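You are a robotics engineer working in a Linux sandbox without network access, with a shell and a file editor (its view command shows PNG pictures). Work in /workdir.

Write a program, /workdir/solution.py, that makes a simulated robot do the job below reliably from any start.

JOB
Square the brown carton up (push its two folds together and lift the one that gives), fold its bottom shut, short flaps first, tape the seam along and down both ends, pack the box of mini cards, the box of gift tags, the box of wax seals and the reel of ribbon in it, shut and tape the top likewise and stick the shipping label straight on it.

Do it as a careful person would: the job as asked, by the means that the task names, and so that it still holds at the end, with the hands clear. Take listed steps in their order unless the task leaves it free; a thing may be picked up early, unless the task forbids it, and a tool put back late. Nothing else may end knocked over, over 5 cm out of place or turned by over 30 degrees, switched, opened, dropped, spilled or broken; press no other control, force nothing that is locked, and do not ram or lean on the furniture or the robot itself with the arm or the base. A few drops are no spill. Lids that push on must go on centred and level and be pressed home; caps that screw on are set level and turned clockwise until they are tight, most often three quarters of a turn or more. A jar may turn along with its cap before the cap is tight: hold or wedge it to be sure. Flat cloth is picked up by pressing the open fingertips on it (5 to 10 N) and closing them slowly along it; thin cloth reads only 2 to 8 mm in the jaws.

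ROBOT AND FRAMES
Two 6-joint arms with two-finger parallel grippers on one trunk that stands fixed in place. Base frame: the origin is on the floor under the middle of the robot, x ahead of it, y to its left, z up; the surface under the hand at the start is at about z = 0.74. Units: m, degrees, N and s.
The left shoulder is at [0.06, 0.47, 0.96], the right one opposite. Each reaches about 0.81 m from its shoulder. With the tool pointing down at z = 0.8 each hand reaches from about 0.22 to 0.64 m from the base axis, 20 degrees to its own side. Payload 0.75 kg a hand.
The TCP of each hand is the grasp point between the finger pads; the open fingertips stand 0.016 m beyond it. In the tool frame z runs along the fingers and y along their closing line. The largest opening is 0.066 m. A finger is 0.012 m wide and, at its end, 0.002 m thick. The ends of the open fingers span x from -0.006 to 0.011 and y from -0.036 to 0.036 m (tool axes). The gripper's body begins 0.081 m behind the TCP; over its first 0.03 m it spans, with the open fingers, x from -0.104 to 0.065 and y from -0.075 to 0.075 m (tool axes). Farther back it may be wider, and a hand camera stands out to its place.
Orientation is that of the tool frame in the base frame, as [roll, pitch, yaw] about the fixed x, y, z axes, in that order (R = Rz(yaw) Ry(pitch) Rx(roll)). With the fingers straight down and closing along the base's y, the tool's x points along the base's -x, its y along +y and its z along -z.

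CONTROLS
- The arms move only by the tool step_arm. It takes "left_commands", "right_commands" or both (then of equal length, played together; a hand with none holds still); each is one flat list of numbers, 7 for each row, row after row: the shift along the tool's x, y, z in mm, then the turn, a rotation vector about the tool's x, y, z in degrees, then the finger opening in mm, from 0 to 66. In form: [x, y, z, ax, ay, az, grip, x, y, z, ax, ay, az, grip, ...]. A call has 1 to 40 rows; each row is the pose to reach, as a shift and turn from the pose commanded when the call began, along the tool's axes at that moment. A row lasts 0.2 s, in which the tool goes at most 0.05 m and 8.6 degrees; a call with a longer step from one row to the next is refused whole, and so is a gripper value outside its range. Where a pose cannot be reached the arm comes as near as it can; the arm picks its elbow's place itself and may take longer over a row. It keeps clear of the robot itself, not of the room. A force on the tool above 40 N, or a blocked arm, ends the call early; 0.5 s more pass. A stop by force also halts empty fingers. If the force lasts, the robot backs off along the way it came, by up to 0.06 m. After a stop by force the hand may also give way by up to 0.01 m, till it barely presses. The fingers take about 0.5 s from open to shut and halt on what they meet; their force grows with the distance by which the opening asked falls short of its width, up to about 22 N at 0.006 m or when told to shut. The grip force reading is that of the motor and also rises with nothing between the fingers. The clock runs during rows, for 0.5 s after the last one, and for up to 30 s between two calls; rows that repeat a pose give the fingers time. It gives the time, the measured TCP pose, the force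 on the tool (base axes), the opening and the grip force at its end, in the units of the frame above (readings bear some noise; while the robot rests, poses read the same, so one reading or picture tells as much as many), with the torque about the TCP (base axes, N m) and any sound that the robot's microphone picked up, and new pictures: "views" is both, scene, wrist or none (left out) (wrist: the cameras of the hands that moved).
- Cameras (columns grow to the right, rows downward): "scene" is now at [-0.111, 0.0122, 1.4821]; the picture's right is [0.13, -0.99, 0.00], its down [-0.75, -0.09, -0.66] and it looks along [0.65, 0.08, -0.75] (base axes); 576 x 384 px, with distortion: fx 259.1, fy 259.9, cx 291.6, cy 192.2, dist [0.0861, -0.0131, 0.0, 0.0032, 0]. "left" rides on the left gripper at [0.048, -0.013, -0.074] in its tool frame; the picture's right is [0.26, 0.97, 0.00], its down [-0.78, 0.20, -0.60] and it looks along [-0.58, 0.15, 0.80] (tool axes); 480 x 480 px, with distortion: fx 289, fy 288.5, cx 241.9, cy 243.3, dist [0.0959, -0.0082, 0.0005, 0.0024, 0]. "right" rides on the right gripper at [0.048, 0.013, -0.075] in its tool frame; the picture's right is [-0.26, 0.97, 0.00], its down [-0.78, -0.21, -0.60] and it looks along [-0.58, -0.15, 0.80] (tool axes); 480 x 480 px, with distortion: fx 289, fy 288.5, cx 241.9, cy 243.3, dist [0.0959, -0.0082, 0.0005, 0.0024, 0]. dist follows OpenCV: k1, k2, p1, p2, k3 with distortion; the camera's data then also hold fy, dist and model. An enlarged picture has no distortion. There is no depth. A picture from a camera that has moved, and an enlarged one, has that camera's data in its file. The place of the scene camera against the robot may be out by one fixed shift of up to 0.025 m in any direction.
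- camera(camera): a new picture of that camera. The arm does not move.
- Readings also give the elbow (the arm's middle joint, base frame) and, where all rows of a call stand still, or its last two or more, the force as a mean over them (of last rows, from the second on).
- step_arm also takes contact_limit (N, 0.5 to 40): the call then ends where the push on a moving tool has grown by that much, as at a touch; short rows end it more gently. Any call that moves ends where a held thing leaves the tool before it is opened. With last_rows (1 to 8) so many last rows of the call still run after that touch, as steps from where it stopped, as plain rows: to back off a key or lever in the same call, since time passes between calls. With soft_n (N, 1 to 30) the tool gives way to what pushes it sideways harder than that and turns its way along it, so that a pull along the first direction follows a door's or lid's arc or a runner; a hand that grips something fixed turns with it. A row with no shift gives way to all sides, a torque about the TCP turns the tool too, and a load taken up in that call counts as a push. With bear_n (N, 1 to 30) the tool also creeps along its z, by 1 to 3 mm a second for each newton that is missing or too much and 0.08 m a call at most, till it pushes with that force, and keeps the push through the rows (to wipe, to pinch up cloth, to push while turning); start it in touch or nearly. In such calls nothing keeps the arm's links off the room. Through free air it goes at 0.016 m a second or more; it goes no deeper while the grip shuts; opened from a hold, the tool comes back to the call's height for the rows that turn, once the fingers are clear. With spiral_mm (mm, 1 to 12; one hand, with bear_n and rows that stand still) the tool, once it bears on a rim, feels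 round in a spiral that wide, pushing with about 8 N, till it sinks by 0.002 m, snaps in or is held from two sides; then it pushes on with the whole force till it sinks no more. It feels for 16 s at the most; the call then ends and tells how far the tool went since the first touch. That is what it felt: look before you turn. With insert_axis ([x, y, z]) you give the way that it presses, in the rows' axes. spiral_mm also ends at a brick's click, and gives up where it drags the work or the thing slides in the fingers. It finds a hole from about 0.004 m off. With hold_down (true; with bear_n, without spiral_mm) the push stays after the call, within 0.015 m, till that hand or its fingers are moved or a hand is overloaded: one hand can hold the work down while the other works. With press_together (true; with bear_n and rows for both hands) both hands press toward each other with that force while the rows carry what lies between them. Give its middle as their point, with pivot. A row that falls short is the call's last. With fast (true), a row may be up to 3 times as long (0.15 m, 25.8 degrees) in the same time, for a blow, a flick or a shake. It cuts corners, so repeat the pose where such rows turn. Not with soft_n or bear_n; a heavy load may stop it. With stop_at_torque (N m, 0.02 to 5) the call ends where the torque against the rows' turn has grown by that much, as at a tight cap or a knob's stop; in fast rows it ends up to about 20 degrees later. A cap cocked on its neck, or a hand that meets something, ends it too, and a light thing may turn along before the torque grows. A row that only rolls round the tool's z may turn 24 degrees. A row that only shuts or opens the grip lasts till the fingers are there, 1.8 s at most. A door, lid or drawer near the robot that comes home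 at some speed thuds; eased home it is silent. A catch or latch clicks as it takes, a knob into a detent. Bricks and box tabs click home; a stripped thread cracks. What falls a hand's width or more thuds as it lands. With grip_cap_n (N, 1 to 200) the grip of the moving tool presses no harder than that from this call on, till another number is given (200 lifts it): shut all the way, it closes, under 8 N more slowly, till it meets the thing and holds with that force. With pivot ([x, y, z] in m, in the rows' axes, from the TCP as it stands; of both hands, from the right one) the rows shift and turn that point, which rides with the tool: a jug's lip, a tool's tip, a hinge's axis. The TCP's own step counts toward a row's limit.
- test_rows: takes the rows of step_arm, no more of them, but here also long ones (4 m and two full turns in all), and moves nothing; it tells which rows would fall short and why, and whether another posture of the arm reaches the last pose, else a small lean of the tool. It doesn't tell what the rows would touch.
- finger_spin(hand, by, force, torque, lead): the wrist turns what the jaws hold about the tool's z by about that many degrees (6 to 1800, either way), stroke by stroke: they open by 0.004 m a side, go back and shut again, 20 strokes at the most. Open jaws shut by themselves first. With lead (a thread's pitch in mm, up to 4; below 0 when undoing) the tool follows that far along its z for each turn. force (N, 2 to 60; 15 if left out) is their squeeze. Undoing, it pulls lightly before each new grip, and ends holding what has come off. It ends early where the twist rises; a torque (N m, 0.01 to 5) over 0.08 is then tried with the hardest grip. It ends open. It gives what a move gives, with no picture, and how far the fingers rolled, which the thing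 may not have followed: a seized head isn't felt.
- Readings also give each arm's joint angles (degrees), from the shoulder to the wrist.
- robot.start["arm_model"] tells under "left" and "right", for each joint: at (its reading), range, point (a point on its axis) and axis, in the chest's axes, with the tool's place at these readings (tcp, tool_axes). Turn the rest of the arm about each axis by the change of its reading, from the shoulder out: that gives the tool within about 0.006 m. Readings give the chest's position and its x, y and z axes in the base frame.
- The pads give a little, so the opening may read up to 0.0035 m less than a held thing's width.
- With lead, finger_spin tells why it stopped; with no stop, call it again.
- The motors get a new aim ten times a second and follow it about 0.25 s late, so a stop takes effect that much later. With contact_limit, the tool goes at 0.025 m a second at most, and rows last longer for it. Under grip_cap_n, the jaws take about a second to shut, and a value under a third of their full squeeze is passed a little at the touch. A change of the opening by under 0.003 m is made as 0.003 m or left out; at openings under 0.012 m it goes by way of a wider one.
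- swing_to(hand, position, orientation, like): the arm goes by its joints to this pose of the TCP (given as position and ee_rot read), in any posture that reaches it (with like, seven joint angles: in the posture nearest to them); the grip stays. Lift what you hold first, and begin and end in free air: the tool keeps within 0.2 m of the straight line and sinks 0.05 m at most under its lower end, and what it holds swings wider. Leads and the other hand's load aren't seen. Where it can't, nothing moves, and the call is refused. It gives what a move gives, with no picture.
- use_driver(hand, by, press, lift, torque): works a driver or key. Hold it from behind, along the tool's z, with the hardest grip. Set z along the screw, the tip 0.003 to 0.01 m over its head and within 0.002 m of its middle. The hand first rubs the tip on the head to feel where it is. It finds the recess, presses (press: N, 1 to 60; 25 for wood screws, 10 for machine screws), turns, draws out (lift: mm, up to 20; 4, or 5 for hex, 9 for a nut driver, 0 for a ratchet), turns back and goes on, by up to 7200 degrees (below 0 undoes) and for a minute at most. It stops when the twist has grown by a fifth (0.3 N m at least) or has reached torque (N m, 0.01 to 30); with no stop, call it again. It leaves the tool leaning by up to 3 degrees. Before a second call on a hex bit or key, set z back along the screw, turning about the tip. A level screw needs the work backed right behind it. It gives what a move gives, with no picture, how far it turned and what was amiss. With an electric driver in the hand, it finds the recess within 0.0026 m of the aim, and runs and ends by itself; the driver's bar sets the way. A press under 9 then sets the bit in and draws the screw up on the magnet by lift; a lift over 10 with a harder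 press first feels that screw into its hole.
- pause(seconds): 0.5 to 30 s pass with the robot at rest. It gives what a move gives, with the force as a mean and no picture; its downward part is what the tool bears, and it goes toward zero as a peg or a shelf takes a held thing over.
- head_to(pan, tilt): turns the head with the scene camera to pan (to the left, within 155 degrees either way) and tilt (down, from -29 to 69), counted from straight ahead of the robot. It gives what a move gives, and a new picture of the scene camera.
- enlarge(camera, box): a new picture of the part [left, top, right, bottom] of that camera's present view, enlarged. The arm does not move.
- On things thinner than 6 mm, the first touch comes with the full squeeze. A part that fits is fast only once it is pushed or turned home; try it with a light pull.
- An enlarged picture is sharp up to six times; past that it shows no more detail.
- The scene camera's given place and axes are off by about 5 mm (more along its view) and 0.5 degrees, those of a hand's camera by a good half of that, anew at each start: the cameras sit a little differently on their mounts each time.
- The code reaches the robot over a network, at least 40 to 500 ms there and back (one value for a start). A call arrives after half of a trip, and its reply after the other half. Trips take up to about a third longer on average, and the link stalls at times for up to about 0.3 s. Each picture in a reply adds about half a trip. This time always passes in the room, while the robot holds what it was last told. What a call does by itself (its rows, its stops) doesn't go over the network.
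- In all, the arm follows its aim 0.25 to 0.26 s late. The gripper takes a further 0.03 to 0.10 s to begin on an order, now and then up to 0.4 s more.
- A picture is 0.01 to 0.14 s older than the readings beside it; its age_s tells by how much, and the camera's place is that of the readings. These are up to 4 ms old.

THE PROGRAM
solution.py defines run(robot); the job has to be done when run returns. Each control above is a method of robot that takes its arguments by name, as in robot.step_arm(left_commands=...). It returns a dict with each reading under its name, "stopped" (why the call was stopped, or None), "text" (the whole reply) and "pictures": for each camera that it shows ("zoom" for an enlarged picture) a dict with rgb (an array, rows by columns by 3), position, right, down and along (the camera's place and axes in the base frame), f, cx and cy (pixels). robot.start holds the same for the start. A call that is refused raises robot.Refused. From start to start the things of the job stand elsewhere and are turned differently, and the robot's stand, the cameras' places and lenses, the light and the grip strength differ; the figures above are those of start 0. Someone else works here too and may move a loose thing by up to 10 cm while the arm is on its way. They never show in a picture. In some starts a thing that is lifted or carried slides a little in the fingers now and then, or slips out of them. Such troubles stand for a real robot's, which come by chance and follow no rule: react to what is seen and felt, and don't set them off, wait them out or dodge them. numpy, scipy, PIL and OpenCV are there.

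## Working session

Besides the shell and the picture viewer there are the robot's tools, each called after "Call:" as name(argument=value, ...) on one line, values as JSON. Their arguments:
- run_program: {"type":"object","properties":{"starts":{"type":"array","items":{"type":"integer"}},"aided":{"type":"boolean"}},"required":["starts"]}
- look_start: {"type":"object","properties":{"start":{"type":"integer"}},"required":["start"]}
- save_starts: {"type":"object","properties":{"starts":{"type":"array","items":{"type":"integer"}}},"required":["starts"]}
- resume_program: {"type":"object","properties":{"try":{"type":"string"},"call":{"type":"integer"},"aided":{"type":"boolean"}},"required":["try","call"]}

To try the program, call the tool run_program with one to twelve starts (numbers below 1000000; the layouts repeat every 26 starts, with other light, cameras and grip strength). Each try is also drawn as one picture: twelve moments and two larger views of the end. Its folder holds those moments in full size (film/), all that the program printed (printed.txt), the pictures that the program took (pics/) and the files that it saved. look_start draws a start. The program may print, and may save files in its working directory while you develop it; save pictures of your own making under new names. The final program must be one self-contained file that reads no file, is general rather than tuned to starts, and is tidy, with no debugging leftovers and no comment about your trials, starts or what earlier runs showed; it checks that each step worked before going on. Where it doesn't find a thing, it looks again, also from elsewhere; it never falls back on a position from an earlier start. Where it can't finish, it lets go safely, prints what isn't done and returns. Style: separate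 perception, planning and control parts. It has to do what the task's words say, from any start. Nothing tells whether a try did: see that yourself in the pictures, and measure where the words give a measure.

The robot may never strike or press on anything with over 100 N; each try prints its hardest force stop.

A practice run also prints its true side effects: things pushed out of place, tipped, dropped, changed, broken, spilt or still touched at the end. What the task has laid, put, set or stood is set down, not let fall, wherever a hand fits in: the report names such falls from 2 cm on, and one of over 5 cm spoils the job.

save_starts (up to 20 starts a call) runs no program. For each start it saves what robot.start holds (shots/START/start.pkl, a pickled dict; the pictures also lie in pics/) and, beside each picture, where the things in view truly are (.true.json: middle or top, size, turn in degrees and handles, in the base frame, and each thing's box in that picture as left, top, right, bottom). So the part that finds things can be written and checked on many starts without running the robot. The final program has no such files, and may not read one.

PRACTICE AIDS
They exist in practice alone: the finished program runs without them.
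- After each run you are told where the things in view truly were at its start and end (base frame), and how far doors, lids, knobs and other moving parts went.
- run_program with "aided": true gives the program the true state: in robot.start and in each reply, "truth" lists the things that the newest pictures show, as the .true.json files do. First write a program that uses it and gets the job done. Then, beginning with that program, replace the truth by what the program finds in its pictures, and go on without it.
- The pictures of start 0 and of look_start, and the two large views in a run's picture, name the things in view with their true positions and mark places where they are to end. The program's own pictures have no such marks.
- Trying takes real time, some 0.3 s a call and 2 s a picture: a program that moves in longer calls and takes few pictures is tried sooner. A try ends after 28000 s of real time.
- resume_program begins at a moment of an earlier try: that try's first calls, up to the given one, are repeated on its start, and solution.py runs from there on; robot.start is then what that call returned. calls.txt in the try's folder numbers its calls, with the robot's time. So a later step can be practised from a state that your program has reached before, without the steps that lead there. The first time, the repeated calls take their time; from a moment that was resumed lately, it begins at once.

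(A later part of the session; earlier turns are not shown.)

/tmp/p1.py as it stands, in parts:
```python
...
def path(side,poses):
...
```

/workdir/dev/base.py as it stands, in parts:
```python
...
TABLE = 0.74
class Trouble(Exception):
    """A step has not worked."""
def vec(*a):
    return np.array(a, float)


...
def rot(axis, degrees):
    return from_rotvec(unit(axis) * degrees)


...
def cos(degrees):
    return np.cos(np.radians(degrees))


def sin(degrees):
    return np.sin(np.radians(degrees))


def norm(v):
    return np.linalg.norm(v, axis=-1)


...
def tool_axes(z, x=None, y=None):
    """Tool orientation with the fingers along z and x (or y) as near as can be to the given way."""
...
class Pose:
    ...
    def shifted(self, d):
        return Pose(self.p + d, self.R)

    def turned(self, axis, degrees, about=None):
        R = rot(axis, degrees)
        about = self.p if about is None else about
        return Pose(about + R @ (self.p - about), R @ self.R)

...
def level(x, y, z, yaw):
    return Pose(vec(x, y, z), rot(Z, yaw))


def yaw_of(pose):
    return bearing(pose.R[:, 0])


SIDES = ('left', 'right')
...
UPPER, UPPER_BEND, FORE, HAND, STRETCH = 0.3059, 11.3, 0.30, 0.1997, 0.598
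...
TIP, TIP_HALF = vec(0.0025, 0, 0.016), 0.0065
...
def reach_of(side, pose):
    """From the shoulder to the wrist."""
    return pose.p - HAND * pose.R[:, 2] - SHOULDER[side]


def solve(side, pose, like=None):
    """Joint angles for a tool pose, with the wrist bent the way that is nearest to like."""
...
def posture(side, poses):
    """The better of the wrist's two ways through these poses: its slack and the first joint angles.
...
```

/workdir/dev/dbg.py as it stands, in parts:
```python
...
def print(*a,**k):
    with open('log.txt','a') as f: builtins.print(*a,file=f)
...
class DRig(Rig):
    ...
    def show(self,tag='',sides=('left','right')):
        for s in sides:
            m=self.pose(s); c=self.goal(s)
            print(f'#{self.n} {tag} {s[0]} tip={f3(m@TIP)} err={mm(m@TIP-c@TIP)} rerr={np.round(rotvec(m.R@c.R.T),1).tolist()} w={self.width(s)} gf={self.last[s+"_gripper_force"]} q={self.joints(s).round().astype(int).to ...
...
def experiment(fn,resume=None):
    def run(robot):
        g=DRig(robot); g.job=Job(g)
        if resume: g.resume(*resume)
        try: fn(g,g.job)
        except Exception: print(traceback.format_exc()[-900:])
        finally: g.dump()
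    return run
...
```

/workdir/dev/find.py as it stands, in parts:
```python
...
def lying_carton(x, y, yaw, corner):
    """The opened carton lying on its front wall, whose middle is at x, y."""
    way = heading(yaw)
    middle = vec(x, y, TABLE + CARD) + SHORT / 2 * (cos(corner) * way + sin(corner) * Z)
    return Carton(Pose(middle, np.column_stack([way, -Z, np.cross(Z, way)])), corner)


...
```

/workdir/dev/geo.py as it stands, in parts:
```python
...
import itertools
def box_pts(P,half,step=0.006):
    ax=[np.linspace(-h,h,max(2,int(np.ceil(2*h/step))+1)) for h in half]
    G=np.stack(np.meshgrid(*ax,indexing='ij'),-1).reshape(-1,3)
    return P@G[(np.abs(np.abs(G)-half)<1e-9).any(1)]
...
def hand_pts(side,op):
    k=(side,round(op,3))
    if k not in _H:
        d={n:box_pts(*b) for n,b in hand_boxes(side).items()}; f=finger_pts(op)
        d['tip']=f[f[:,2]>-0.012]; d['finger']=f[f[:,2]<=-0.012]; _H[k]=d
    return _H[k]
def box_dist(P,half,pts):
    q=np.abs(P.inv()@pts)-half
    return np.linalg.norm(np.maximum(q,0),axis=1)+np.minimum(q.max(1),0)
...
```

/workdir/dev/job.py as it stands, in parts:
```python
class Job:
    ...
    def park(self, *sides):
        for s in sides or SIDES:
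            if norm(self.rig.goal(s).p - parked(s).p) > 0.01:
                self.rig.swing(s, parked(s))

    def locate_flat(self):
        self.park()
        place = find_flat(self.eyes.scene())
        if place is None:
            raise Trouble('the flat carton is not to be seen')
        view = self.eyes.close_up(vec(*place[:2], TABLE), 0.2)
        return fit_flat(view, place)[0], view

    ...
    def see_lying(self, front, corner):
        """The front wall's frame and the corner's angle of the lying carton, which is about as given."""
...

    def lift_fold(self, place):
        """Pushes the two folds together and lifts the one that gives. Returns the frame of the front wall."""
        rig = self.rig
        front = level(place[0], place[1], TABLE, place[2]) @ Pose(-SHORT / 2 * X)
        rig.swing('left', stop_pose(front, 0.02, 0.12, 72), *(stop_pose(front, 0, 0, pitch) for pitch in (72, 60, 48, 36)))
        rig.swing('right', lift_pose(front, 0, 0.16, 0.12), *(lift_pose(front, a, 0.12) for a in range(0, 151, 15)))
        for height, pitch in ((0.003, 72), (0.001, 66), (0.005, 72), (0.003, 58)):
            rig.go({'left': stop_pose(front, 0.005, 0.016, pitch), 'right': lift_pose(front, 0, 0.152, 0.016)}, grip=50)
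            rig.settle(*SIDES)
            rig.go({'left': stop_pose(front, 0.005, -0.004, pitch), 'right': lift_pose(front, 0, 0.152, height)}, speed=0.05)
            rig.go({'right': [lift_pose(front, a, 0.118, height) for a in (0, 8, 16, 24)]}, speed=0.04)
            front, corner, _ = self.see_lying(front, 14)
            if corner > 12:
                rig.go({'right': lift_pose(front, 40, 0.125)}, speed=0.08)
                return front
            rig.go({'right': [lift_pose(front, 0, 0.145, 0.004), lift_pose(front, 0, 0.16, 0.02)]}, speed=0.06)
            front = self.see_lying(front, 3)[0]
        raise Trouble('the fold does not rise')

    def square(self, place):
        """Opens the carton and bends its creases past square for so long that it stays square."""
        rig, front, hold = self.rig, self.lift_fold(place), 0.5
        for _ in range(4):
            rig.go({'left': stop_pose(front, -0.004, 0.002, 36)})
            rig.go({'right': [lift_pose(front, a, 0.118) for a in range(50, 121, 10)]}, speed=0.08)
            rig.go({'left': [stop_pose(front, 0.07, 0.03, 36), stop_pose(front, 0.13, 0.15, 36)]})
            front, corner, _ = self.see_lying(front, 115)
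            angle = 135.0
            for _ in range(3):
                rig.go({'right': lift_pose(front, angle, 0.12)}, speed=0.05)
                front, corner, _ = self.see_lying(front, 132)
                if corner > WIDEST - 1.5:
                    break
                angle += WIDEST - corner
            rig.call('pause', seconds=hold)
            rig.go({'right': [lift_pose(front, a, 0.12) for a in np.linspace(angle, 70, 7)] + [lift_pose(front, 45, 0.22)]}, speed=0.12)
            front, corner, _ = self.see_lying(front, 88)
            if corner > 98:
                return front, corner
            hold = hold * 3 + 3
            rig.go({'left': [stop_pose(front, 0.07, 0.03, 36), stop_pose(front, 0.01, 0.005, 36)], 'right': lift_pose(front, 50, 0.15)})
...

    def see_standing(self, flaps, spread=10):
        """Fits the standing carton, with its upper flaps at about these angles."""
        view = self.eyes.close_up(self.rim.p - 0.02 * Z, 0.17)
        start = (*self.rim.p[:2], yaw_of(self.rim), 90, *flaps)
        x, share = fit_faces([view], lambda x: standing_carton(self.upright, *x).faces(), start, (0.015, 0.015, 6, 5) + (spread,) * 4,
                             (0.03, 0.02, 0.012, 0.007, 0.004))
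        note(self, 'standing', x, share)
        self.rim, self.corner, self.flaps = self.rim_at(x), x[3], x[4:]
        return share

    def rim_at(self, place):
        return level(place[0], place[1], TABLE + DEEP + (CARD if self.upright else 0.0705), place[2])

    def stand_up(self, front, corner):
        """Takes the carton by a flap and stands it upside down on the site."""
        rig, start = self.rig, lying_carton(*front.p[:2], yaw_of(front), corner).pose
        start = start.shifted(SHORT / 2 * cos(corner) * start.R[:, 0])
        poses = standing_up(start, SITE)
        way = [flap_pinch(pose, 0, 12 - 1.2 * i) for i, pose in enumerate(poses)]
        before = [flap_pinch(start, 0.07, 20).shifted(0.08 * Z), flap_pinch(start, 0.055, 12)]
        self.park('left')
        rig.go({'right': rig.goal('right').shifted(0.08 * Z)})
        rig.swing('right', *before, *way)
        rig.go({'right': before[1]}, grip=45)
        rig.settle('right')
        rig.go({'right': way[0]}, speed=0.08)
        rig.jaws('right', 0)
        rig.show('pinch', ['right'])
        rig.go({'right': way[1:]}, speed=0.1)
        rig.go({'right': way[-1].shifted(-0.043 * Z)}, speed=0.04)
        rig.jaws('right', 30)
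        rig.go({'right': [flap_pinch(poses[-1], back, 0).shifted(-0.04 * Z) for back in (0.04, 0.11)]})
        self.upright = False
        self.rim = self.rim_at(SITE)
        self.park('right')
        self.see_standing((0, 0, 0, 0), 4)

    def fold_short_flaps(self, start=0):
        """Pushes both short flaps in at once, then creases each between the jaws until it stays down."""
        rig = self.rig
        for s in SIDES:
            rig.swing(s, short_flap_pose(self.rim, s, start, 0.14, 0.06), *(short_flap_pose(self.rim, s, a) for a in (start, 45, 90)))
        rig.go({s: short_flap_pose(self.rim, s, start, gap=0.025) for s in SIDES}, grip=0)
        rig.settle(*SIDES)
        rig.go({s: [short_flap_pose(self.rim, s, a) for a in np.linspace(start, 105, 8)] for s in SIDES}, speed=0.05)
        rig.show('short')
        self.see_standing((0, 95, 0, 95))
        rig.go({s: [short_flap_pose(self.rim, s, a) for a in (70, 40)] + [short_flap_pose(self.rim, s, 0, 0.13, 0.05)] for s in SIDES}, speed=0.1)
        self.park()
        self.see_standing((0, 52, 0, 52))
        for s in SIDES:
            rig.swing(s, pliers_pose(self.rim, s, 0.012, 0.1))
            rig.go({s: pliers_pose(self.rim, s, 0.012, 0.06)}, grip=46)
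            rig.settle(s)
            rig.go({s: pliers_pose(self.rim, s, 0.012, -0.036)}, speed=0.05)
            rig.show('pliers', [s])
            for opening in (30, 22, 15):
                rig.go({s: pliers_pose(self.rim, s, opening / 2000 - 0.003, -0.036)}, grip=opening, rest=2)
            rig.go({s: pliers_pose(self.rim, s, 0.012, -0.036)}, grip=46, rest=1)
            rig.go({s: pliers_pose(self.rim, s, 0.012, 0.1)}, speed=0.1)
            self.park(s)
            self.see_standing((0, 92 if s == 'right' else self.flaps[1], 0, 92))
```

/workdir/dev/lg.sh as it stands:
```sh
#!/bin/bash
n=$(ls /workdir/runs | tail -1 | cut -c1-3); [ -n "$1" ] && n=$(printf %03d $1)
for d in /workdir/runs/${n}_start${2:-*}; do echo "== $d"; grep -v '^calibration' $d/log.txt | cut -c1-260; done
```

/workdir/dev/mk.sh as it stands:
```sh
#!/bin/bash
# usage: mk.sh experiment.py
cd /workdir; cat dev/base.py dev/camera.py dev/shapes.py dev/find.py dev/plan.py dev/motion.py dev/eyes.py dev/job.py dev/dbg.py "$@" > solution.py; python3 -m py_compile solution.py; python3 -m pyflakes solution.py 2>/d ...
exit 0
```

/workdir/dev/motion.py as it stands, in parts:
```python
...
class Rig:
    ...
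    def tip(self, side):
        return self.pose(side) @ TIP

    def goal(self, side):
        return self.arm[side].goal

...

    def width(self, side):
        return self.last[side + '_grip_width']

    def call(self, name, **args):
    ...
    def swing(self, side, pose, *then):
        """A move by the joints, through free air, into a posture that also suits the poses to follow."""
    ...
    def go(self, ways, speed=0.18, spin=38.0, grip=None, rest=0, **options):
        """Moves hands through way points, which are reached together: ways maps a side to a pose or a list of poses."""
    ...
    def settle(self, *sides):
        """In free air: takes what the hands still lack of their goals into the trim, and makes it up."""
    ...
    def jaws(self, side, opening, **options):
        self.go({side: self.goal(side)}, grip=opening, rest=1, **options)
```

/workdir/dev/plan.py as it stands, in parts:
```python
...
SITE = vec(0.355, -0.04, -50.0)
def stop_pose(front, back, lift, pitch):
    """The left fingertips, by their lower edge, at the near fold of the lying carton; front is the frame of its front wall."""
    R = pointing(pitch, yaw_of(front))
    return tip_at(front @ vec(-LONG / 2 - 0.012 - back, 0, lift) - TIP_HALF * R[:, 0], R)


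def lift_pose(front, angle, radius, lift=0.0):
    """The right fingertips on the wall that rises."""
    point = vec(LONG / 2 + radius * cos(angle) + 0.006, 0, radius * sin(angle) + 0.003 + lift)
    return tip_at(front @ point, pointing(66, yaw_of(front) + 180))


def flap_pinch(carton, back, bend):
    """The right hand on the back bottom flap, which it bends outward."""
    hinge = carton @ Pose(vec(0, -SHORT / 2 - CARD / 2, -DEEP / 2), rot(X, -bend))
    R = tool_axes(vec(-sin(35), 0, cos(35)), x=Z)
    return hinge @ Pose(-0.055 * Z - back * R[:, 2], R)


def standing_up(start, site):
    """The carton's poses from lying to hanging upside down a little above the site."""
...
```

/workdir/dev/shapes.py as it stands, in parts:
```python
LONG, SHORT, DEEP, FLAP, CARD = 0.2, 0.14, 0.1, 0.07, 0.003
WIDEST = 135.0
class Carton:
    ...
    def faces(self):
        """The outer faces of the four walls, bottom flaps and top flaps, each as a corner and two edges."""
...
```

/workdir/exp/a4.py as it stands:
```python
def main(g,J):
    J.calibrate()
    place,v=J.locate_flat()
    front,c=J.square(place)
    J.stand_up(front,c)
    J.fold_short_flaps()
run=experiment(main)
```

```bash
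cd /workdir && cat > /tmp/t2.py <<'E'
exec(open('/tmp/p1.py').read().split("if __name__")[0])
def fp(carton,back,bend,a,off):
    hinge = carton @ Pose(vec(off, -SHORT / 2 - CARD / 2, -DEEP / 2), rot(X, -bend))
    R = tool_axes(vec(-sin(a), 0, cos(a)), x=Z)
    return hinge @ Pose(-0.055 * Z - back * R[:, 2], R)
for a,off in ((45,0.03),(45,0.06),(55,0.03),(55,0.06),(15,0.06),(5,0.06)):
  print('a',a,'off',off)
  for yaw in (-90,-80,-70):
    o=[]
    for px,py in ((0.40,0.05),(0.40,0.0),(0.44,0.03),(0.44,-0.03),(0.40,-0.05)):
        C=lying_carton(px,py,yaw,90).pose
        W=[fp(C,0.07,20,a,off).shifted(0.08*Z),fp(C,0.055,12,a,off)]+[fp(P,0,12-1.2*i,a,off) for i,P in enumerate(standing_up(C,SITE))]
        o.append(path('right',W))
    print(yaw,o)
C=lying_carton(0.41,0.02,-80,90).pose
q=vec(0,0,0,42,-44,0)
for i,P in enumerate(standing_up(C,SITE)):
    T=fp(P,0,12-1.2*i,50,0.05); q=solve('right',T,q); print(q.round(),T)
E
python3 /tmp/t2.py
```

```text
a 45 off 0.03
-90 ['7/9/-6', '7/12/-6', '7/12/-6', '7/16/-6', '7/15/-6']
-80 ['7/17/-6', '7/21/-6', '7/21/-6', '7/26/-6', '7/25/-6']
-70 ['7/27/-6', '7/31/-6', '7/31/-6', '7/36/-6', '7/35/-6']
a 45 off 0.06
-90 ['5/12/-9', '5/15/-9', '5/15/-9', '5/20/-9', '5/19/-9']
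-80 ['5/21/-9', '5/25/-9', '5/25/-9', '5/30/-9', '5/29/-9']
-70 ['5/31/-9', '5/35/-9', '5/35/-9', '5/40/-9', '5/39/-9']
a 55 off 0.03
-90 ['7/23/-0', '7/27/-0', '7/27/-0', '7/31/-0', '7/31/-0']
-80 ['7/32/-0', '7/36/-0', '7/36/-0', '7/40/-0', '7/40/-0']
-70 ['7/41/-0', '7/45/-0', '7/44/-0', '7/49/-0', '7/49/-0']
a 55 off 0.06
-90 ['5/27/-4', '5/31/-4', '5/30/-4', '5/35/-4', '5/35/-4']
-80 ['5/36/-4', '5/40/-4', '5/39/-4', '5/44/-4', '5/44/-4']
-70 ['5/44/-4', '5/49/-4', '5/47/-4', '5/53/-4', '5/53/-4']
a 15 off 0.06
-90 ['23/33/-24', '23/30/-24', '23/30/-24', '23/26/-24', '23/28/-24']
-80 ['23/24/-24', '23/22/-24', '23/21/-24', '23/17/-24', '23/19/-24']
-70 ['23/15/-24', '23/12/-24', '23/12/-24', '23/9/-24', '23/9/-24']
a 5 off 0.06
-90 ['23/46/-29', '23/43/-29', '23/43/-29', '23/40/-29', '23/41/-29']
-80 ['23/39/-29', '23/36/-29', '23/35/-29', '23/31/-29', '23/33/-29']
-70 ['23/30/-29', '23/27/-29', '23/26/-29', '23/22/-29', '23/24/-29']
[ 58.  26. 132.  -4. -61. -79.] P([ 0.3165 -0.0473  0.8959] z[ 0.486  0.864 -0.134] x[ 0.85  -0.503 -0.159])
[ 52.  15. 131. -18. -44. -65.] P([ 0.3281 -0.055   0.944 ] z[ 0.417  0.882 -0.218] x[ 0.847 -0.464 -0.259])
[ 47.   7. 126. -43. -32. -36.] P([ 0.3415 -0.0605  0.9876] z[ 0.336  0.893 -0.298] x[ 0.83  -0.431 -0.355])
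[ 43.   4. 118. -77. -30.   1.] P([ 0.356  -0.0638  1.018 ] z[ 0.246  0.895 -0.372] x[ 0.8   -0.404 -0.444])
[  39.    6.  109. -100.  -37.   27.] P([ 0.371  -0.0648  1.0348] z[ 0.147  0.886 -0.44 ] x[ 0.759 -0.387 -0.524])
[  36.   10.   99. -113.  -47.   44.] P([ 0.386  -0.0635  1.0455] z[ 0.043  0.865 -0.5  ] x[ 0.709 -0.379 -0.595])
[  35.   16.   89. -121.  -57.   56.] P([ 0.4004 -0.0602  1.0499] z[-0.066  0.833 -0.55 ] x[ 0.652 -0.381 -0.655])
[  34.   23.   77. -125.  -68.   65.] P([ 0.4137 -0.055   1.048 ] z[-0.176  0.788 -0.59 ] x[ 0.592 -0.394 -0.703])
[  33.   31.   64. -128.  -78.   74.] P([ 0.4253 -0.0483  1.0398] z[-0.285  0.732 -0.619] x[ 0.53  -0.418 -0.738])
[  33.   41.   48. -130.  -88.   82.] P([ 0.4348 -0.0406  1.0255] z[-0.391  0.664 -0.637] x[ 0.47  -0.451 -0.759])
[  34.   53.   30. -129. -100.   92.] P([ 0.4419 -0.0323  1.0055] z[-0.492  0.587 -0.643] x[ 0.413 -0.492 -0.766])
```

```bash
cd /workdir && cat > /tmp/t2.py <<'E'
exec(open('/tmp/p1.py').read().split("if __name__")[0])
def fp(carton,back,bend,a,off,x=1):
    hinge = carton @ Pose(vec(off, -SHORT / 2 - CARD / 2, -DEEP / 2), rot(X, -bend))
    R = tool_axes(vec(sin(a), 0, cos(a)), x=x*Z)
    return hinge @ Pose(-0.055 * Z - back * R[:, 2], R)
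for a,off,x in ((35,0,1),(35,0,-1),(50,0,1),(50,-0.03,1),(60,-0.03,1),(20,0,1)):
  print('a',a,'off',off,x)
  for yaw in (-90,-80,-70,-60):
    o=[]
    for px,py in ((0.40,0.05),(0.40,0.0),(0.44,0.03),(0.44,-0.03),(0.40,-0.05)):
        C=lying_carton(px,py,yaw,90).pose
        W=[fp(C,0.07,20,a,off,x).shifted(0.08*Z),fp(C,0.055,12,a,off,x)]+[fp(P,0,12-1.2*i,a,off,x) for i,P in enumerate(standing_up(C,SITE))]
        o.append(path('left',W))
    print(yaw,o)
C=lying_carton(0.41,0.02,-80,90).pose
q=vec(0,0,0,42,-44,0)
for i,P in enumerate(standing_up(C,SITE)):
    T=fp(P,0,12-1.2*i,40,0.0); q=solve('left',T,q); print(q.round(),T)
E
python3 /tmp/t2.py
```

```text
a 35 off 0 1
-90 ['41/39/77', '39/41/69', '37/37/70', '35/39/59', '33/43/59']
-80 ['39/46/77', '34/46/69', '36/46/70', '30/46/57', '28/46/57']
-70 ['34/46/76', '28/46/66', '31/46/68', '23/46/53', '21/46/52']
-60 ['28/46/75', '21/46/62', '24/46/65', '14/46/45', '11/46/41']
a 35 off 0 -1
-90 ['-2/39/77', '-2/41/69', '-2/37/70', '-2/39/59', '-2/43/59']
-80 ['0/46/77', '0/46/69', '-0/46/70', '-0/46/57', '0/46/57']
-70 ['0/46/76', '0/46/66', '0/46/68', '0/46/53', '0/46/52']
-60 ['0/46/75', '0/46/62', '0/46/65', '0/46/45', '0/46/41']
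a 50 off 0 1
-90 ['14/21/127', '19/22/119', '9/19/120', '15/22/107', '24/22/108']
-80 ['33/22/127', '37/22/118', '29/22/120', '33/22/106', '32/22/106']
-70 ['38/22/126', '33/22/116', '35/22/118', '28/22/102', '27/22/101']
-60 ['33/22/126', '27/22/112', '30/22/116', '22/22/95', '20/22/90']
a 50 off -0.03 1
-90 ['11/19/153', '16/19/146', '5/18/147', '12/19/135', '21/19/135']
-80 ['31/19/153', '36/19/145', '26/19/147', '33/19/133', '35/19/133']
-70 ['41/19/153', '36/19/143', '38/19/145', '32/19/129', '30/19/128']
-60 ['36/19/152', '30/19/139', '33/19/142', '26/19/121', '24/19/118']
a 60 off -0.03 1
-90 ['26/5/183', '26/5/176', '21/5/176', '21/5/163', '27/5/164']
-80 ['30/5/184', '36/5/175', '32/5/177', '32/5/163', '36/5/163']
-70 ['34/5/184', '37/5/173', '38/5/175', '33/5/159', '32/5/158']
-60 ['38/5/183', '33/5/170', '35/5/173', '29/5/152', '27/5/146']
a 20 off 0 1
-90 ['37/56/25', '34/58/17', '35/53/18', '30/55/8', '29/59/8']
-80 ['35/65/25', '29/67/17', '32/62/18', '24/65/5', '22/69/5']
-70 ['29/73/24', '21/73/14', '25/72/16', '15/73/1', '12/73/-0']
-60 ['21/73/23', '11/73/10', '16/73/13', '1/73/-8', '-2/73/-22']
[  78.   33.  114.   57.  -60. -110.] P([0.3078 0.002  0.8959] z[ 0.85  -0.503 -0.159] x[ 0.486  0.864 -0.134])
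[  77.   25.  110.   70.  -50. -121.] P([ 0.3169 -0.0062  0.944 ] z[ 0.847 -0.464 -0.259] x[ 0.417  0.882 -0.218])
[  76.   20.  103.   86.  -44. -135.] P([ 0.3277 -0.0125  0.9876] z[ 0.83  -0.431 -0.355] x[ 0.336  0.893 -0.298])
[  74.   18.   96.  104.  -42. -148.] P([ 0.3397 -0.0165  1.018 ] z[ 0.8   -0.404 -0.444] x[ 0.246  0.895 -0.372])
[  71.   18.   90.  118.  -42. -158.] P([ 0.3523 -0.0184  1.0348] z[ 0.759 -0.387 -0.524] x[ 0.147  0.886 -0.44 ])
[  68.   18.   84.  131.  -44. -165.] P([ 0.3649 -0.0182  1.0455] z[ 0.709 -0.379 -0.595] x[ 0.043  0.865 -0.5  ])
[  66.   19.   80.  142.  -45. -170.] P([ 0.377  -0.016   1.0499] z[ 0.652 -0.381 -0.655] x[-0.066  0.833 -0.55 ])
[  63.   20.   77.  151.  -46. -172.] P([ 0.3879 -0.0121  1.048 ] z[ 0.592 -0.394 -0.703] x[-0.176  0.788 -0.59 ])
[  60.   20.   77.  160.  -45. -173.] P([ 0.3973 -0.0069  1.0398] z[ 0.53  -0.418 -0.738] x[-0.285  0.732 -0.619])
[  57.   20.   78.  168.  -42. -173.] P([ 0.4047 -0.0007  1.0255] z[ 0.47  -0.451 -0.759] x[-0.391  0.664 -0.637])
[  54.   20.   82.  176.  -38. -174.] P([0.4098 0.006  1.0055] z[ 0.413 -0.492 -0.766] x[-0.492  0.587 -0.643])
```

```bash
cd /workdir && python3 - <<'E'
p=open('dev/plan.py').read()
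p=p.replace('''"""The right hand on the back bottom flap, which it bends outward."""''','''"""The left hand on the back bottom flap, which it bends outward."""''').replace("tool_axes(vec(-sin(35), 0, cos(35)), x=Z)","tool_axes(vec(sin(43), 0, cos(43)), x=Z)")
open('dev/plan.py','w').write(p)
j=open('dev/job.py').read()
a=j.index('    def lift_fold'); b=j.index('    def see_standing')
j=j[:a]+'''    def lift_fold(self, place):
        """Pushes the two folds together and lifts the one that gives. Returns the frame of the front wall."""
        rig = self.rig
        front = level(place[0], place[1], TABLE, place[2]) @ Pose(-SHORT / 2 * X)
        rig.swing('left', stop_pose(front, 0.02, 0.12, 73), *(stop_pose(front, 0, 0, pitch) for pitch in (73, 60, 48, 36)))
        rig.swing('right', lift_pose(front, 0, 0.16, 0.12), *(lift_pose(front, a, 0.12) for a in range(0, 151, 15)))
        for height in (0.002, 0.0035, 0.001, 0.003, 0.002):
            rig.go({'left': stop_pose(front, 0.004, 0.016, 73), 'right': lift_pose(front, 0, 0.152, 0.016)}, grip=50)
            rig.settle(*SIDES)
            rig.go({'left': stop_pose(front, 0.004, -0.004, 73), 'right': lift_pose(front, 0, 0.152, height)}, speed=0.05)
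            rig.settle('right')
            rig.go({'right': [lift_pose(front, 0, 0.109, height), lift_pose(front, 9, 0.11, height), lift_pose(front, 20, 0.12)]}, speed=0.04)
            rig.show('lift', ['right'])
            if (rig.goal('right') @ TIP - rig.tip('right')) @ front.R[:, 0] > -0.007:
                rig.go({'right': lift_pose(front, 42, 0.124)}, speed=0.08)
                front, corner, _ = self.see_lying(front, 34)
                if corner > 22:
                    return front
            rig.go({'right': [lift_pose(front, 4, 0.145), lift_pose(front, 0, 0.16, 0.02)]}, speed=0.06)
            front = self.see_lying(front, 3)[0]
        raise Trouble('the fold does not rise')

    def square(self, place):
        """Opens the carton and bends its creases past square for so long that it stays square."""
        rig, front = self.rig, self.lift_fold(place)
        for _ in range(3):
            rig.go({'left': stop_pose(front, -0.004, 0.002, 36)})
            rig.go({'right': [lift_pose(front, a, 0.118) for a in range(50, 121, 10)]}, speed=0.08)
            rig.go({'left': [stop_pose(front, 0.05, 0.03, 36), stop_pose(front, 0.11, 0.15, 36)]})
            front, angle = self.see_lying(front, 122)[0], 136.0
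            for _ in range(3):
                rig.go({'right': lift_pose(front, angle, 0.12)}, speed=0.05)
                front, corner, _ = self.see_lying(front, 132)
                if corner > WIDEST - 1:
                    break
                angle += 1 + WIDEST - corner
            rig.call('pause', seconds=5)
            rig.go({'right': [lift_pose(front, a, 0.12) for a in np.linspace(angle, 70, 7)] + [lift_pose(front, 45, 0.22)]}, speed=0.12)
            front, corner, _ = self.see_lying(front, 89)
            if corner > 87.5:
                return front, corner
            rig.go({'left': [stop_pose(front, 0.05, 0.03, 36), stop_pose(front, 0.01, 0.005, 36)], 'right': lift_pose(front, 50, 0.15)})
        raise Trouble('the carton does not stay square')

'''+j[b:]
a=j.index('    def stand_up'); b=j.index('    def fold_short_flaps')
j=j[:a]+'''    def stand_up(self, front, corner):
        """Takes the carton by a flap and stands it upside down on the site."""
        rig, start = self.rig, lying_carton(*front.p[:2], yaw_of(front), corner).pose
        start = start.shifted(SHORT / 2 * cos(corner) * start.R[:, 0])
        poses = standing_up(start, SITE)
        way = [flap_pinch(pose, 0, 14 - 1.4 * i) for i, pose in enumerate(poses)]
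        before = [flap_pinch(start, 0.06, 22).shifted(0.08 * Z), flap_pinch(start, 0.05, 20)]
        rig.go({'right': rig.goal('right').shifted(0.08 * Z)})
        self.park('right')
        rig.swing('left', *before, *way)
        rig.go({'left': before[1]}, grip=45)
        rig.settle('left')
        rig.go({'left': way[0]}, speed=0.08)
        rig.jaws('left', 0)
        rig.show('pinch', ['left'])
        rig.go({'left': way[1:]}, speed=0.1)
        rig.settle('left')
        rig.go({'left': way[-1].shifted(-0.041 * Z)}, speed=0.04)
        rig.jaws('left', 30)
        rig.go({'left': [flap_pinch(poses[-1], back, 0).shifted(-0.04 * Z) for back in (0.04, 0.11)]})
        self.upright = False
        self.rim = self.rim_at(SITE)
        self.park('left')
        self.see_standing((0, 0, 0, 0), 4)

'''+j[b:]
open('dev/job.py','w').write(j)
E
dev/mk.sh exp/a4.py
```

```text
(no output)
```

Call:
run_program(starts=[16,12], aided=true)

```text
start 16: the program ran to its end; ended at 149 s after 101 calls; force stops 0; side effects: none; picture: runs/056_start16/film.png
truly, at the start (base frame, m): brown carton middle [0.44, 0.0, 0.741], turned -90.0 degrees; box of mini cards middle [0.299, 0.243, 0.757], turned -88.0 degrees; brown carton inside top [0.395, 0.0, 0.813], turned -90.0 degrees; box of gift tags middle [0.345, 0.384, 0.754], turned -103.0 degrees; box of wax seals middle [0.606, 0.231, 0.755], turned -131.0 degrees; reel of ribbon middle [0.492, 0.278, 0.754], turned -41.0 degrees; shipping label middle [0.648, -0.27, 0.815], turned -90.0 degrees; brown carton back bottom flap middle [0.355, -0.14, 0.75], turned to 0.0 degrees (shut 90.0, open 0.0); brown carton front bottom flap middle [0.355, 0.0, 0.741], turned to 0.0 degrees (shut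 90.0, open 0.0); brown carton back wall middle [0.44, -0.14, 0.75], turned to 178.0 degrees (shut 90.0, open 0.0); brown carton left bottom flap middle [0.358, 0.03, 0.747], turned to 0.0 degrees (shut 90.0, open 0.0); brown carton left wall middle [0.44, 0.03, 0.747], turned to 2.0 degrees (shut 90.0, open 0.0); brown carton back top flap middle [0.525, -0.14, 0.75], turned to 0.0 degrees (shut 90.0, open 0.0); brown carton front top flap middle [0.525, 0.0, 0.741], turned to 0.0 degrees (shut 90.0, open 0.0); brown carton left top flap middle [0.522, 0.03, 0.747], turned to 0.0 degrees (shut 90.0, open 0.0); blue tape gun middle [0.474, -0.416, 0.769], turned 10.0 degrees
truly, at the end (base frame, m): brown carton middle [0.441, 0.044, 0.741], turned -94.0 degrees; box of mini cards middle [0.299, 0.243, 0.757], turned -88.0 degrees; brown carton inside top [0.396, 0.047, 0.813], turned -94.0 degrees; box of gift tags middle [0.345, 0.384, 0.754], turned -103.0 degrees; box of wax seals middle [0.606, 0.231, 0.755], turned -131.0 degrees; reel of ribbon middle [0.492, 0.278, 0.754], turned -41.0 degrees; shipping label middle [0.648, -0.27, 0.815], turned -90.0 degrees; brown carton left wall middle [0.443, 0.074, 0.748], turned to 2.2 degrees (shut 90.0, open 0.0); brown carton left top flap middle [0.525, 0.069, 0.748], turned to 0.0 degrees (shut 90.0, open 0.0); brown carton right wall middle [0.43, -0.126, 0.744], turned to 2.2 degrees (shut 90.0, open 0.0); brown carton left bottom flap middle [0.361, 0.079, 0.748], turned to 0.0 degrees (shut 90.0, open 0.0); brown carton front top flap middle [0.526, 0.039, 0.742], turned to 0.1 degrees (shut 90.0, open 0.0); brown carton front bottom flap middle [0.356, 0.049, 0.742], turned to 0.2 degrees (shut 90.0, open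 0.0); brown carton back wall middle [0.432, -0.096, 0.75], turned to 177.8 degrees (shut 90.0, open 0.0); brown carton right bottom flap middle [0.349, -0.121, 0.744], turned to 0.1 degrees (shut 90.0, open 0.0); brown carton back top flap middle [0.518, -0.101, 0.75], turned to 0.1 degrees (shut 90.0, open 0.0)
truly, parts that move: brown carton back bottom flap turns from 90 (shut) to 0 (open) degrees: 0 at the start, 0 to 0.1 on the way, 0.1 at the end; brown carton front bottom flap turns from 90 (shut) to 0 (open) degrees: 0 at the start, 0 to 0.3 on the way, 0.2 at the end; brown carton back wall turns from 90 (shut) to 0 (open) degrees: 178 at the start, 164 to 178 on the way, 177.8 at the end; brown carton left bottom flap turns from 90 (shut) to 0 (open) degrees: 0 at the start, 0 to 0 on the way, 0 at the end; brown carton left wall turns from 90 (shut) to 0 (open) degrees: 2 at the start, 2 to 16 on the way, 2.2 at the end; brown carton back top flap turns from 90 (shut) to 0 (open) degrees: 0 at the start, 0 to 0.1 on the way, 0.1 at the end; brown carton front top flap turns from 90 (shut) to 0 (open) degrees: 0 at the start, 0 to 0.1 on the way, 0.1 at the end; brown carton left top flap turns from 90 (shut) to 0 (open) degrees: 0 at the start, 0 to 0 on the way, 0 at the end

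start 12: the program ran to its end; ended at 98 s after 69 calls; force stops 1, the hardest at 40 N; side effects: order right is still touched; order left is still touched; order seals is still touched; picture: runs/056_start12/film.png
truly, at the start (base frame, m): brown carton middle [0.488, 0.01, 0.741], turned -106.0 degrees; box of mini cards middle [0.309, 0.301, 0.757], turned -149.0 degrees; brown carton inside top [0.445, 0.022, 0.813], turned -106.0 degrees; box of gift tags middle [0.429, 0.289, 0.754], turned -95.0 degrees; box of wax seals middle [0.471, 0.176, 0.755], turned 6.0 degrees; reel of ribbon middle [0.618, 0.25, 0.754], turned 29.0 degrees; shipping label middle [0.648, -0.27, 0.815], turned -90.0 degrees; brown carton back bottom flap middle [0.368, -0.102, 0.75], turned to 0.0 degrees (shut 90.0, open 0.0); brown carton back wall middle [0.45, -0.125, 0.75], turned to 178.0 degrees (shut 90.0, open 0.0); brown carton front bottom flap middle [0.406, 0.033, 0.741], turned to 0.0 degrees (shut 90.0, open 0.0); brown carton left bottom flap middle [0.417, 0.061, 0.747], turned to 0.0 degrees (shut 90.0, open 0.0); brown carton back top flap middle [0.532, -0.148, 0.75], turned to 0.0 degrees (shut 90.0, open 0.0); brown carton left wall middle [0.496, 0.039, 0.747], turned to 2.0 degrees (shut 90.0, open 0.0); brown carton front top flap middle [0.57, -0.014, 0.741], turned to 0.0 degrees (shut 90.0, open 0.0); brown carton left top flap middle [0.575, 0.016, 0.747], turned to 0.0 degrees (shut 90.0, open 0.0); pack of tissue paper middle [0.535, 0.45, 0.748], turned 2.0 degrees
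truly, at the end (base frame, m): brown carton middle [0.496, 0.02, 0.742], turned -105.0 degrees; box of mini cards middle [0.309, 0.301, 0.757], turned -149.0 degrees; brown carton inside top [0.453, 0.032, 0.814], turned -105.0 degrees; box of gift tags middle [0.429, 0.289, 0.754], turned -95.0 degrees; box of wax seals middle [0.471, 0.176, 0.755], turned 6.0 degrees; reel of ribbon middle [0.618, 0.25, 0.754], turned 29.0 degrees; shipping label middle [0.648, -0.27, 0.815], turned -90.0 degrees; brown carton left wall middle [0.504, 0.049, 0.748], turned to 2.0 degrees (shut 90.0, open 0.0); brown carton right wall middle [0.451, -0.144, 0.746], turned to 2.0 degrees (shut 90.0, open 0.0); brown carton back wall middle [0.459, -0.115, 0.751], turned to 178.0 degrees (shut 90.0, open 0.0); brown carton left bottom flap middle [0.425, 0.071, 0.748], turned to 0.0 degrees (shut 90.0, open 0.0); brown carton right top flap middle [0.53, -0.166, 0.746], turned to -0.0 degrees (shut 90.0, open 0.0); brown carton left top flap middle [0.583, 0.027, 0.749], turned to 0.0 degrees (shut 90.0, open 0.0); brown carton right bottom flap middle [0.372, -0.122, 0.745], turned to -0.0 degrees (shut 90.0, open 0.0); brown carton back top flap middle [0.542, -0.137, 0.752], turned to 0.0 degrees (shut 90.0, open 0.0); brown carton front bottom flap middle [0.414, 0.043, 0.742], turned to 0.3 degrees (shut 90.0, open 0.0)
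truly, parts that move: brown carton back bottom flap turns from 90 (shut) to 0 (open) degrees: 0 at the start, 0 to 0 on the way, 0 at the end; brown carton back wall turns from 90 (shut) to 0 (open) degrees: 178 at the start, 178 to 178 on the way, 178 at the end; brown carton front bottom flap turns from 90 (shut) to 0 (open) degrees: 0 at the start, 0 to 0.3 on the way, 0.3 at the end; brown carton left bottom flap turns from 90 (shut) to 0 (open) degrees: 0 at the start, 0 to 0 on the way, 0 at the end; brown carton back top flap turns from 90 (shut) to 0 (open) degrees: 0 at the start, 0 to 0 on the way, 0 at the end; brown carton left wall turns from 90 (shut) to 0 (open) degrees: 2 at the start, 2 to 2 on the way, 2 at the end; brown carton front top flap turns from 90 (shut) to 0 (open) degrees: 0 at the start, 0 to 0 on the way, 0 at the end; brown carton left top flap turns from 90 (shut) to 0 (open) degrees: 0 at the start, 0 to 0 on the way, 0 at the end
```

```bash
cd /workdir && dev/lg.sh | cut -c1-170
```

```text
== /workdir/runs/056_start12
  #69 step_arm stopped=stopped in row 8 (right hand): the force on the tool passed its limit at 40 N (the reading []
^^^^^
  File "solution.py", line 753, in go
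    self.play({s: [(w[i].toward(w[i + 1], t), self.grip[s] if grip is None else grip) for i, t in stops]
    ~~~~~~~~~^^^^^^^^^^^^^^^^^^^^^^^^^^^^^^^^^^^^^^^^^^^^^^^^^^^^^^^^^^^^^^^^^^^^^^^^^^^^^^^^^^^^^^^^^^^
               for s, w in ways.items()}, **options)
               ^^^^^^^^^^^^^^^^^^^^^^^^^^^^^^^^^^^^^
  File "solution.py", line 1007, in play
    return super().play(tracks,**o)
           ~~~~~~~~~~~~^^^^^^^^^^^^
  File "solution.py", line 740, in play
    self.check(reply, tracks)
    ~~~~~~~~~~^^^^^^^^^^^^^^^
  File "solution.py", line 718, in check
    raise Trouble('an arm was stopped (%s)' % (reply['stopped'] or 'out of reach'))
<run_path>.Trouble: an arm was stopped (stopped in row 8 (right hand): the force on the tool passed its limit at 40 N (the readings are from after the stop); the commande

wall 139 s, sim 98.4 calls 69
== /workdir/runs/056_start16
#69 lift r tip=[0.4557, -0.2223, 0.7786] err=[6.4, -11.4, -5.5] rerr=[-0.9, -0.2, -0.3] w=0.05 gf=0.0 q=[23, 32, 102, 29, 45, -90]
#71 lying [0.4465, 0.0159] [-90.5, 1.8] 0.88 TRUE 0.439 0.008 -91.1 2.0
#77 lift r tip=[0.4523, -0.2145, 0.7804] err=[7.8, -11.6, -3.6] rerr=[-0.6, -0.5, -0.5] w=0.05 gf=0.0 q=[24, 31, 103, 30, 43, -88]
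#79 lying [0.4482, 0.0235] [-90.1, 1.9] 0.85 TRUE 0.441 0.016 -90.6 2.0
#83 lift r tip=[0.455, -0.2041, 0.7802] err=[7.1, -8.8, -3.8] rerr=[-0.6, -0.1, -0.9] w=0.0499 gf=0.1 q=[25, 32, 100, 29, 44, -86]
#85 lying [0.4453, 0.0334] [-92.2, 2.0] 0.87 TRUE 0.438 0.026 -92.9 2.0
#90 lift r tip=[0.446, -0.1948, 0.7822] err=[9.1, -9.7, -1.8] rerr=[-0.3, -0.9, -0.9] w=0.05 gf=0.1 q=[27, 31, 103, 30, 41, -84]
#92 lying [0.4473, 0.0439] [-92.2, 2.2] 0.85 TRUE 0.44 0.036 -92.9 2.2
#99 lift r tip=[0.4424, -0.1861, 0.7775] err=[3.6, -11.4, -6.5] rerr=[-0.7, -0.3, -0.4] w=0.05 gf=0.5 q=[28, 32, 102, 30, 41, -82]
#101 lying [0.448, 0.052] [-93.1, 2.3] 0.87 TRUE 0.441 0.044 -93.4 2.2
Traceback (most recent call last):
  File "solution.py", line 1023, in run
    try: fn(g,g.job)
         ~~^^^^^^^^^
  File "solution.py", line 1052, in main
    front,c=J.square(place)
            ~~~~~~~~^^^^^^^
  File "solution.py", line 869, in square
    rig, front = self.rig, self.lift_fold(place)
                           ~~~~~~~~~~~~~~^^^^^^^
  File "solution.py", line 865, in lift_fold
    raise Trouble('the fold does not rise')
<run_path>.Trouble: the fold does not rise

wall 197 s, sim 148.8 calls 101
```

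```bash
cd /workdir && python3 - <<'E'
j=open('dev/job.py').read()
a=j.index("            rig.go({'right': [lift_pose(front, 0, 0.109"); b=j.index("        raise Trouble('the fold does not rise')")
j=j[:a]+'''            for radius in np.arange(0.124, 0.103, -0.004):
                rig.go({'right': lift_pose(front, 0, radius, height)}, speed=0.04)
                if norm(rig.force('right')) > 24:
                    break
            rig.show('pushed', ['right']); print(radius, rig.force('right'))
            start, fold = rig.goal('right'), front @ (-LONG / 2 * X)
            rig.go({'right': [Pose(start.turned(front.R[:, 1], -a, fold).p, start.R) for a in (4, 8, 12, 15)]}, speed=0.04)
            rig.show('lift', ['right']); print(rig.force('right'))
            seen, corner, share = self.see_lying(front, 38)
            if corner > 25 and share > 0.6:
                return seen
            rig.go({'right': [lift_pose(front, 10, 0.135), lift_pose(front, 2, 0.148), lift_pose(front, 0, 0.16, 0.02)]}, speed=0.06)
            front = self.see_lying(front, 3)[0]
'''+j[b:]
open('dev/job.py','w').write(j)
m=open('dev/motion.py').read()
m=m.replace('''    def width(self, side):''','''    def force(self, side):
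        return np.array(self.last[side + '_force'], float)

    def width(self, side):''')
open('dev/motion.py','w').write(m)
E
cat > exp/a6.py <<'E'
def main(g,J):
    place,v=J.locate_flat()
    front,c=J.square(place)
    J.stand_up(front,c)
    J.fold_short_flaps()
run=experiment(main,('056_start16',58))
E
dev/mk.sh exp/a6.py; sed -n 56,62p runs/056_start16/calls.txt
```

```text
56 82.8 s enlarge
57 92.2 s swing_to
58 93.2 s swing_to
59 94.3 s head_to
60 95.0 s enlarge
61 97.2 s swing_to
62 99.2 s swing_to
```

Call:
resume_program(try="056_start16", call=58, aided=true)

```text
start 16: the program ran to its end; ended at 220 s after 80 calls; force stops 0; side effects: none; picture: runs/057_start16/film.png
truly, at the start (base frame, m): brown carton middle [0.44, 0.0, 0.741], turned -90.0 degrees; box of mini cards middle [0.299, 0.243, 0.757], turned -88.0 degrees; brown carton inside top [0.395, 0.0, 0.813], turned -90.0 degrees; box of gift tags middle [0.345, 0.384, 0.754], turned -103.0 degrees; box of wax seals middle [0.606, 0.231, 0.755], turned -131.0 degrees; reel of ribbon middle [0.492, 0.278, 0.754], turned -41.0 degrees; shipping label middle [0.648, -0.27, 0.815], turned -90.0 degrees; brown carton back bottom flap middle [0.355, -0.14, 0.75], turned to 0.0 degrees (shut 90.0, open 0.0); brown carton front bottom flap middle [0.355, 0.0, 0.741], turned to 0.0 degrees (shut 90.0, open 0.0); brown carton back wall middle [0.44, -0.14, 0.75], turned to 178.0 degrees (shut 90.0, open 0.0); brown carton left bottom flap middle [0.358, 0.03, 0.747], turned to 0.0 degrees (shut 90.0, open 0.0); brown carton left wall middle [0.44, 0.03, 0.747], turned to 2.0 degrees (shut 90.0, open 0.0); brown carton back top flap middle [0.525, -0.14, 0.75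], turned to 0.0 degrees (shut 90.0, open 0.0); brown carton front top flap middle [0.525, 0.0, 0.741], turned to 0.0 degrees (shut 90.0, open 0.0); brown carton left top flap middle [0.522, 0.03, 0.747], turned to 0.0 degrees (shut 90.0, open 0.0); blue tape gun middle [0.474, -0.416, 0.769], turned 10.0 degrees
truly, at the end (base frame, m): brown carton middle [0.453, 0.017, 0.741], turned -95.0 degrees; box of mini cards middle [0.299, 0.243, 0.757], turned -88.0 degrees; brown carton inside top [0.409, 0.021, 0.813], turned -95.0 degrees; box of gift tags middle [0.345, 0.384, 0.754], turned -103.0 degrees; box of wax seals middle [0.606, 0.231, 0.755], turned -131.0 degrees; reel of ribbon middle [0.492, 0.278, 0.754], turned -41.0 degrees; shipping label middle [0.648, -0.27, 0.815], turned -90.0 degrees; blue tape gun middle [0.474, -0.416, 0.769], turned 10.0 degrees; brown carton left bottom flap middle [0.379, 0.106, 0.811], turned to -0.0 degrees (shut 90.0, open 0.0)
truly, parts that move: brown carton back bottom flap turns from 90 (shut) to 0 (open) degrees: 0 at the start, 0 to 7.8 on the way, 1.2 at the end; brown carton front bottom flap turns from 90 (shut) to 0 (open) degrees: 0 at the start, 0 to 0.3 on the way, 0.3 at the end; brown carton back wall turns from 90 (shut) to 0 (open) degrees: 178 at the start, 45 to 178 on the way, 106.8 at the end; brown carton left bottom flap turns from 90 (shut) to 0 (open) degrees: 0 at the start, 0 to 0 on the way, -0 at the end; brown carton left wall turns from 90 (shut) to 0 (open) degrees: 2 at the start, 2 to 135 on the way, 73.2 at the end; brown carton back top flap turns from 90 (shut) to 0 (open) degrees: 0 at the start, 0 to 0 on the way, 0 at the end; brown carton front top flap turns from 90 (shut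) to 0 (open) degrees: 0 at the start, 0 to 0.9 on the way, 0.9 at the end; brown carton left top flap turns from 90 (shut) to 0 (open) degrees: 0 at the start, 0 to 0 on the way, -0 at the end
```

```bash
cd /workdir && dev/lg.sh | cut -c1-170
```

```text
== /workdir/runs/057_start16
#72 pushed r tip=[0.4585, -0.2276, 0.7446] err=[9.2, -17.4, -0.4] rerr=[-0.4, -0.6, -0.8] w=0.05 gf=0.0 q=[22, 36, 102, 33, 40, -95]
0.11199999999999999 [-11.2 -21.9  10.6]
#73 lift r tip=[0.4529, -0.2, 0.8247] err=[3.7, -6.2, -3.0] rerr=[-0.4, -0.3, -0.4] w=0.05 gf=0.0 q=[26, 27, 99, 26, 50, -82]
[-1.8 -5.7 -7.5]
#74 lying [0.4506, 0.0162] [-89.8, 35.6] 0.93 TRUE 0.442 0.008 -90.0 36.7
#78 lying [0.4467, 0.0115] [-90.3, 122.8] 0.85 TRUE 0.438 0.004 -90.6 122.5
#80 lying [0.4446, 0.0147] [-90.4, 135.3] 0.81 TRUE 0.437 0.007 -91.1 135.0
#83 lying [0.4424, 0.0205] [-90.0, 90.1] 0.79 TRUE 0.436 0.012 -90.6 90.5
#91 pinch l tip=[0.3517, 0.011, 0.8952] err=[-0.4, -0.8, 0.7] rerr=[-0.3, 0.1, 0.3] w=0.0 gf=25.5 q=[67, 28, 123, -151, 53, 86]
#100 standing [0.358, -0.034] [-47.3, 89.5, -0.5, 0.3, 0.0, 0.2] 0.04 TRUE n o   t r u t h
#107 short l tip=[0.3266, 0.0034, 0.8881] err=[1.6, 1.5, -3.8] rerr=[0.5, 0.0, 0.2] w=0.0 gf=25.5 q=[73, 23, 104, -65, 35, 95]
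#107 short r tip=[0.3909, -0.0724, 0.8937] err=[-0.2, -2.6, 1.8] rerr=[0.2, 0.1, -0.1] w=0.0 gf=25.9 q=[33, 41, 71, 44, 85, -111]
#108 standing [0.3665, -0.036] [-49.3, 91.2, 2.7, 94.4, 4.1, 94.8] 0.05 TRUE 0.4575 -0.0062 -95.1 76.6
#112 standing [0.3838, -0.0344] [-42.6, 89.7, -0.6, 50.7, 1.7, 52.4] 0.05 TRUE n o   t r u t h
#118 pliers l tip=[0.3085, 0.0184, 0.874] err=[-2.4, 2.1, 2.5] rerr=[-0.1, 0.1, 0.1] w=0.0456 gf=0.0 q=[61, 35, 70, 4, 73, -73]
#125 standing [0.394, -0.0204] [-34.0, 95.4, 12.7, 50.7, 2.0, 91.9] 0.09 TRUE n o   t r u t h
  !! #127 right beyond reach by 0.025
  !! #128 right beyond reach by 0.018
  !! #129 right beyond reach by 0.018
  !! #130 right beyond reach by 0.018
  !! #131 right beyond reach by 0.014
#131 pliers r tip=[0.4794, -0.0535, 0.8835] err=[5.7, 6.2, 12.0] rerr=[0.5, -0.2, 0.1] w=0.0456 gf=0.2 q=[45, 56, 32, -2, 92, -10]
  !! #136 right beyond reach by 0.033
#138 standing [0.3923, -0.0139] [-22.3, 91.6, 2.7, 91.2, 7.9, 91.8] 0.08 TRUE n o   t r u t h
wall 167 s, sim 219.4 calls 138
```

```bash
cd /workdir && python3 - <<'E'
g=open('dev/geo.py').read()
a=g.index('def box_pts'); b=g.index('def box_dist')
open('dev/clear.py','w').write("exec(open('/workdir/dev/tools.py').read())\n"+g[a:b]+'''
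NAMES=[k+w for k in ('wall','bot','top') for w in ('F','R','B','L')]
def face_dist(faces,pts):
    c,u,v=faces.transpose(1,0,2); n=np.cross(u,v); n/=norm(n)[:,None]
    d=pts[:,None]-c; a=np.clip((d*u).sum(-1)/(u*u).sum(-1),0,1); b=np.clip((d*v).sum(-1)/(v*v).sum(-1),0,1)
    return norm(d-a[...,None]*u-b[...,None]*v).min(0)
def gap(side,T,op,faces,skip=('tip',),ignore=()):
    o=[(round(1000*d),n,NAMES[i]) for n,p in hand_pts(side,op/1000).items() if n not in skip for i,d in enumerate(face_dist(faces,T@p)) if (n,NAMES[i]) not in ignore]
    return min(o)
def allpts(side,T,op): return T@np.vstack(list(hand_pts(side,op/1000).values()))
def deck(side,T,op,x=0.2,z=0.835):
    P=allpts(side,T,op); return round(1000*np.hypot(np.maximum(P[:,0]-x,0),np.maximum(P[:,2]-z,0)).min())
def floor(side,T,op,skip=('tip','finger')):
    return round(1000*(min((T@p)[:,2].min() for n,p in hand_pts(side,op/1000).items() if n not in skip)-TABLE))
def path(side,poses):
    m,q=posture(side,poses); Q=[]
    for P in poses: q=solve(side,P,q); Q.append(q)
    return f'{m:.0f}/{np.abs(np.array(Q)[:,4]).min():.0f}/{1000*(STRETCH-max(norm(reach_of(side,P)) for P in poses)):.0f}'
def hands(TL,TR,opl=0,opr=0):
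    from scipy.spatial import cKDTree
    return round(1000*cKDTree(allpts('left',TL,opl)).query(allpts('right',TR,opr))[0].min())
''')
E
cat > /tmp/t2.py <<'E'
exec(open('/workdir/dev/clear.py').read())
def fp(carton,back,bend,a,off,d=0.055):
    hinge = carton @ Pose(vec(off, -SHORT / 2 - CARD / 2, -DEEP / 2), rot(X, -bend))
    R = tool_axes(vec(sin(a), 0, cos(a)), x=Z)
    return hinge @ Pose(-d * Z - back * R[:, 2], R)
for a,off in ((43,0),(35,0),(35,0.02),(30,0),(35,-0.03),(43,0.04),(43,-0.06)):
    C=lying_carton(0.42,0.01,-82,90); F=C.faces(); C=C.pose
    print(a,off,[(gap('left',fp(C,b,bend,a,off),45,F,ignore=[('finger','botB')]),deck('left',fp(C,b,bend,a,off),45)) for b,bend in ((0.05,20),(0,14))],path('left',[fp(C,0.06,22,a,off).shifted(0.08*Z)]+[fp(P,0,14-1.4*i,a,off) for i,P in enumerate(standing_up(C,SITE))]))
E
python3 /tmp/t2.py; dev/mm.py 3 0.7 57 'film/0[3-8]*.png'
```

```text
43 0 [((43, 'cube', 'botB'), 25), ((0, 'cube', 'botB'), 13)] 38/33/96
35 0 [((55, 'cube', 'botB'), 29), ((11, 'cube', 'botB'), 13)] 37/46/69
35 0.02 [((53, 'cube', 'botB'), 29), ((11, 'cube', 'botB'), 14)] 35/46/51
30 0 [((63, 'cube', 'botB'), 32), ((18, 'cube', 'botB'), 13)] 36/51/51
35 -0.03 [((46, 'finger', 'botL'), 29), ((17, 'cube', 'botB'), 12)] 40/43/95
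43 0.04 [((37, 'cube', 'botB'), 27), ((0, 'cube', 'botB'), 16)] 34/37/60
43 -0.06 [((32, 'finger', 'botL'), 24), ((10, 'finger', 'botL'), 11)] 39/28/149
/workdir/runs/057_start16 6 (1209, 536)
```

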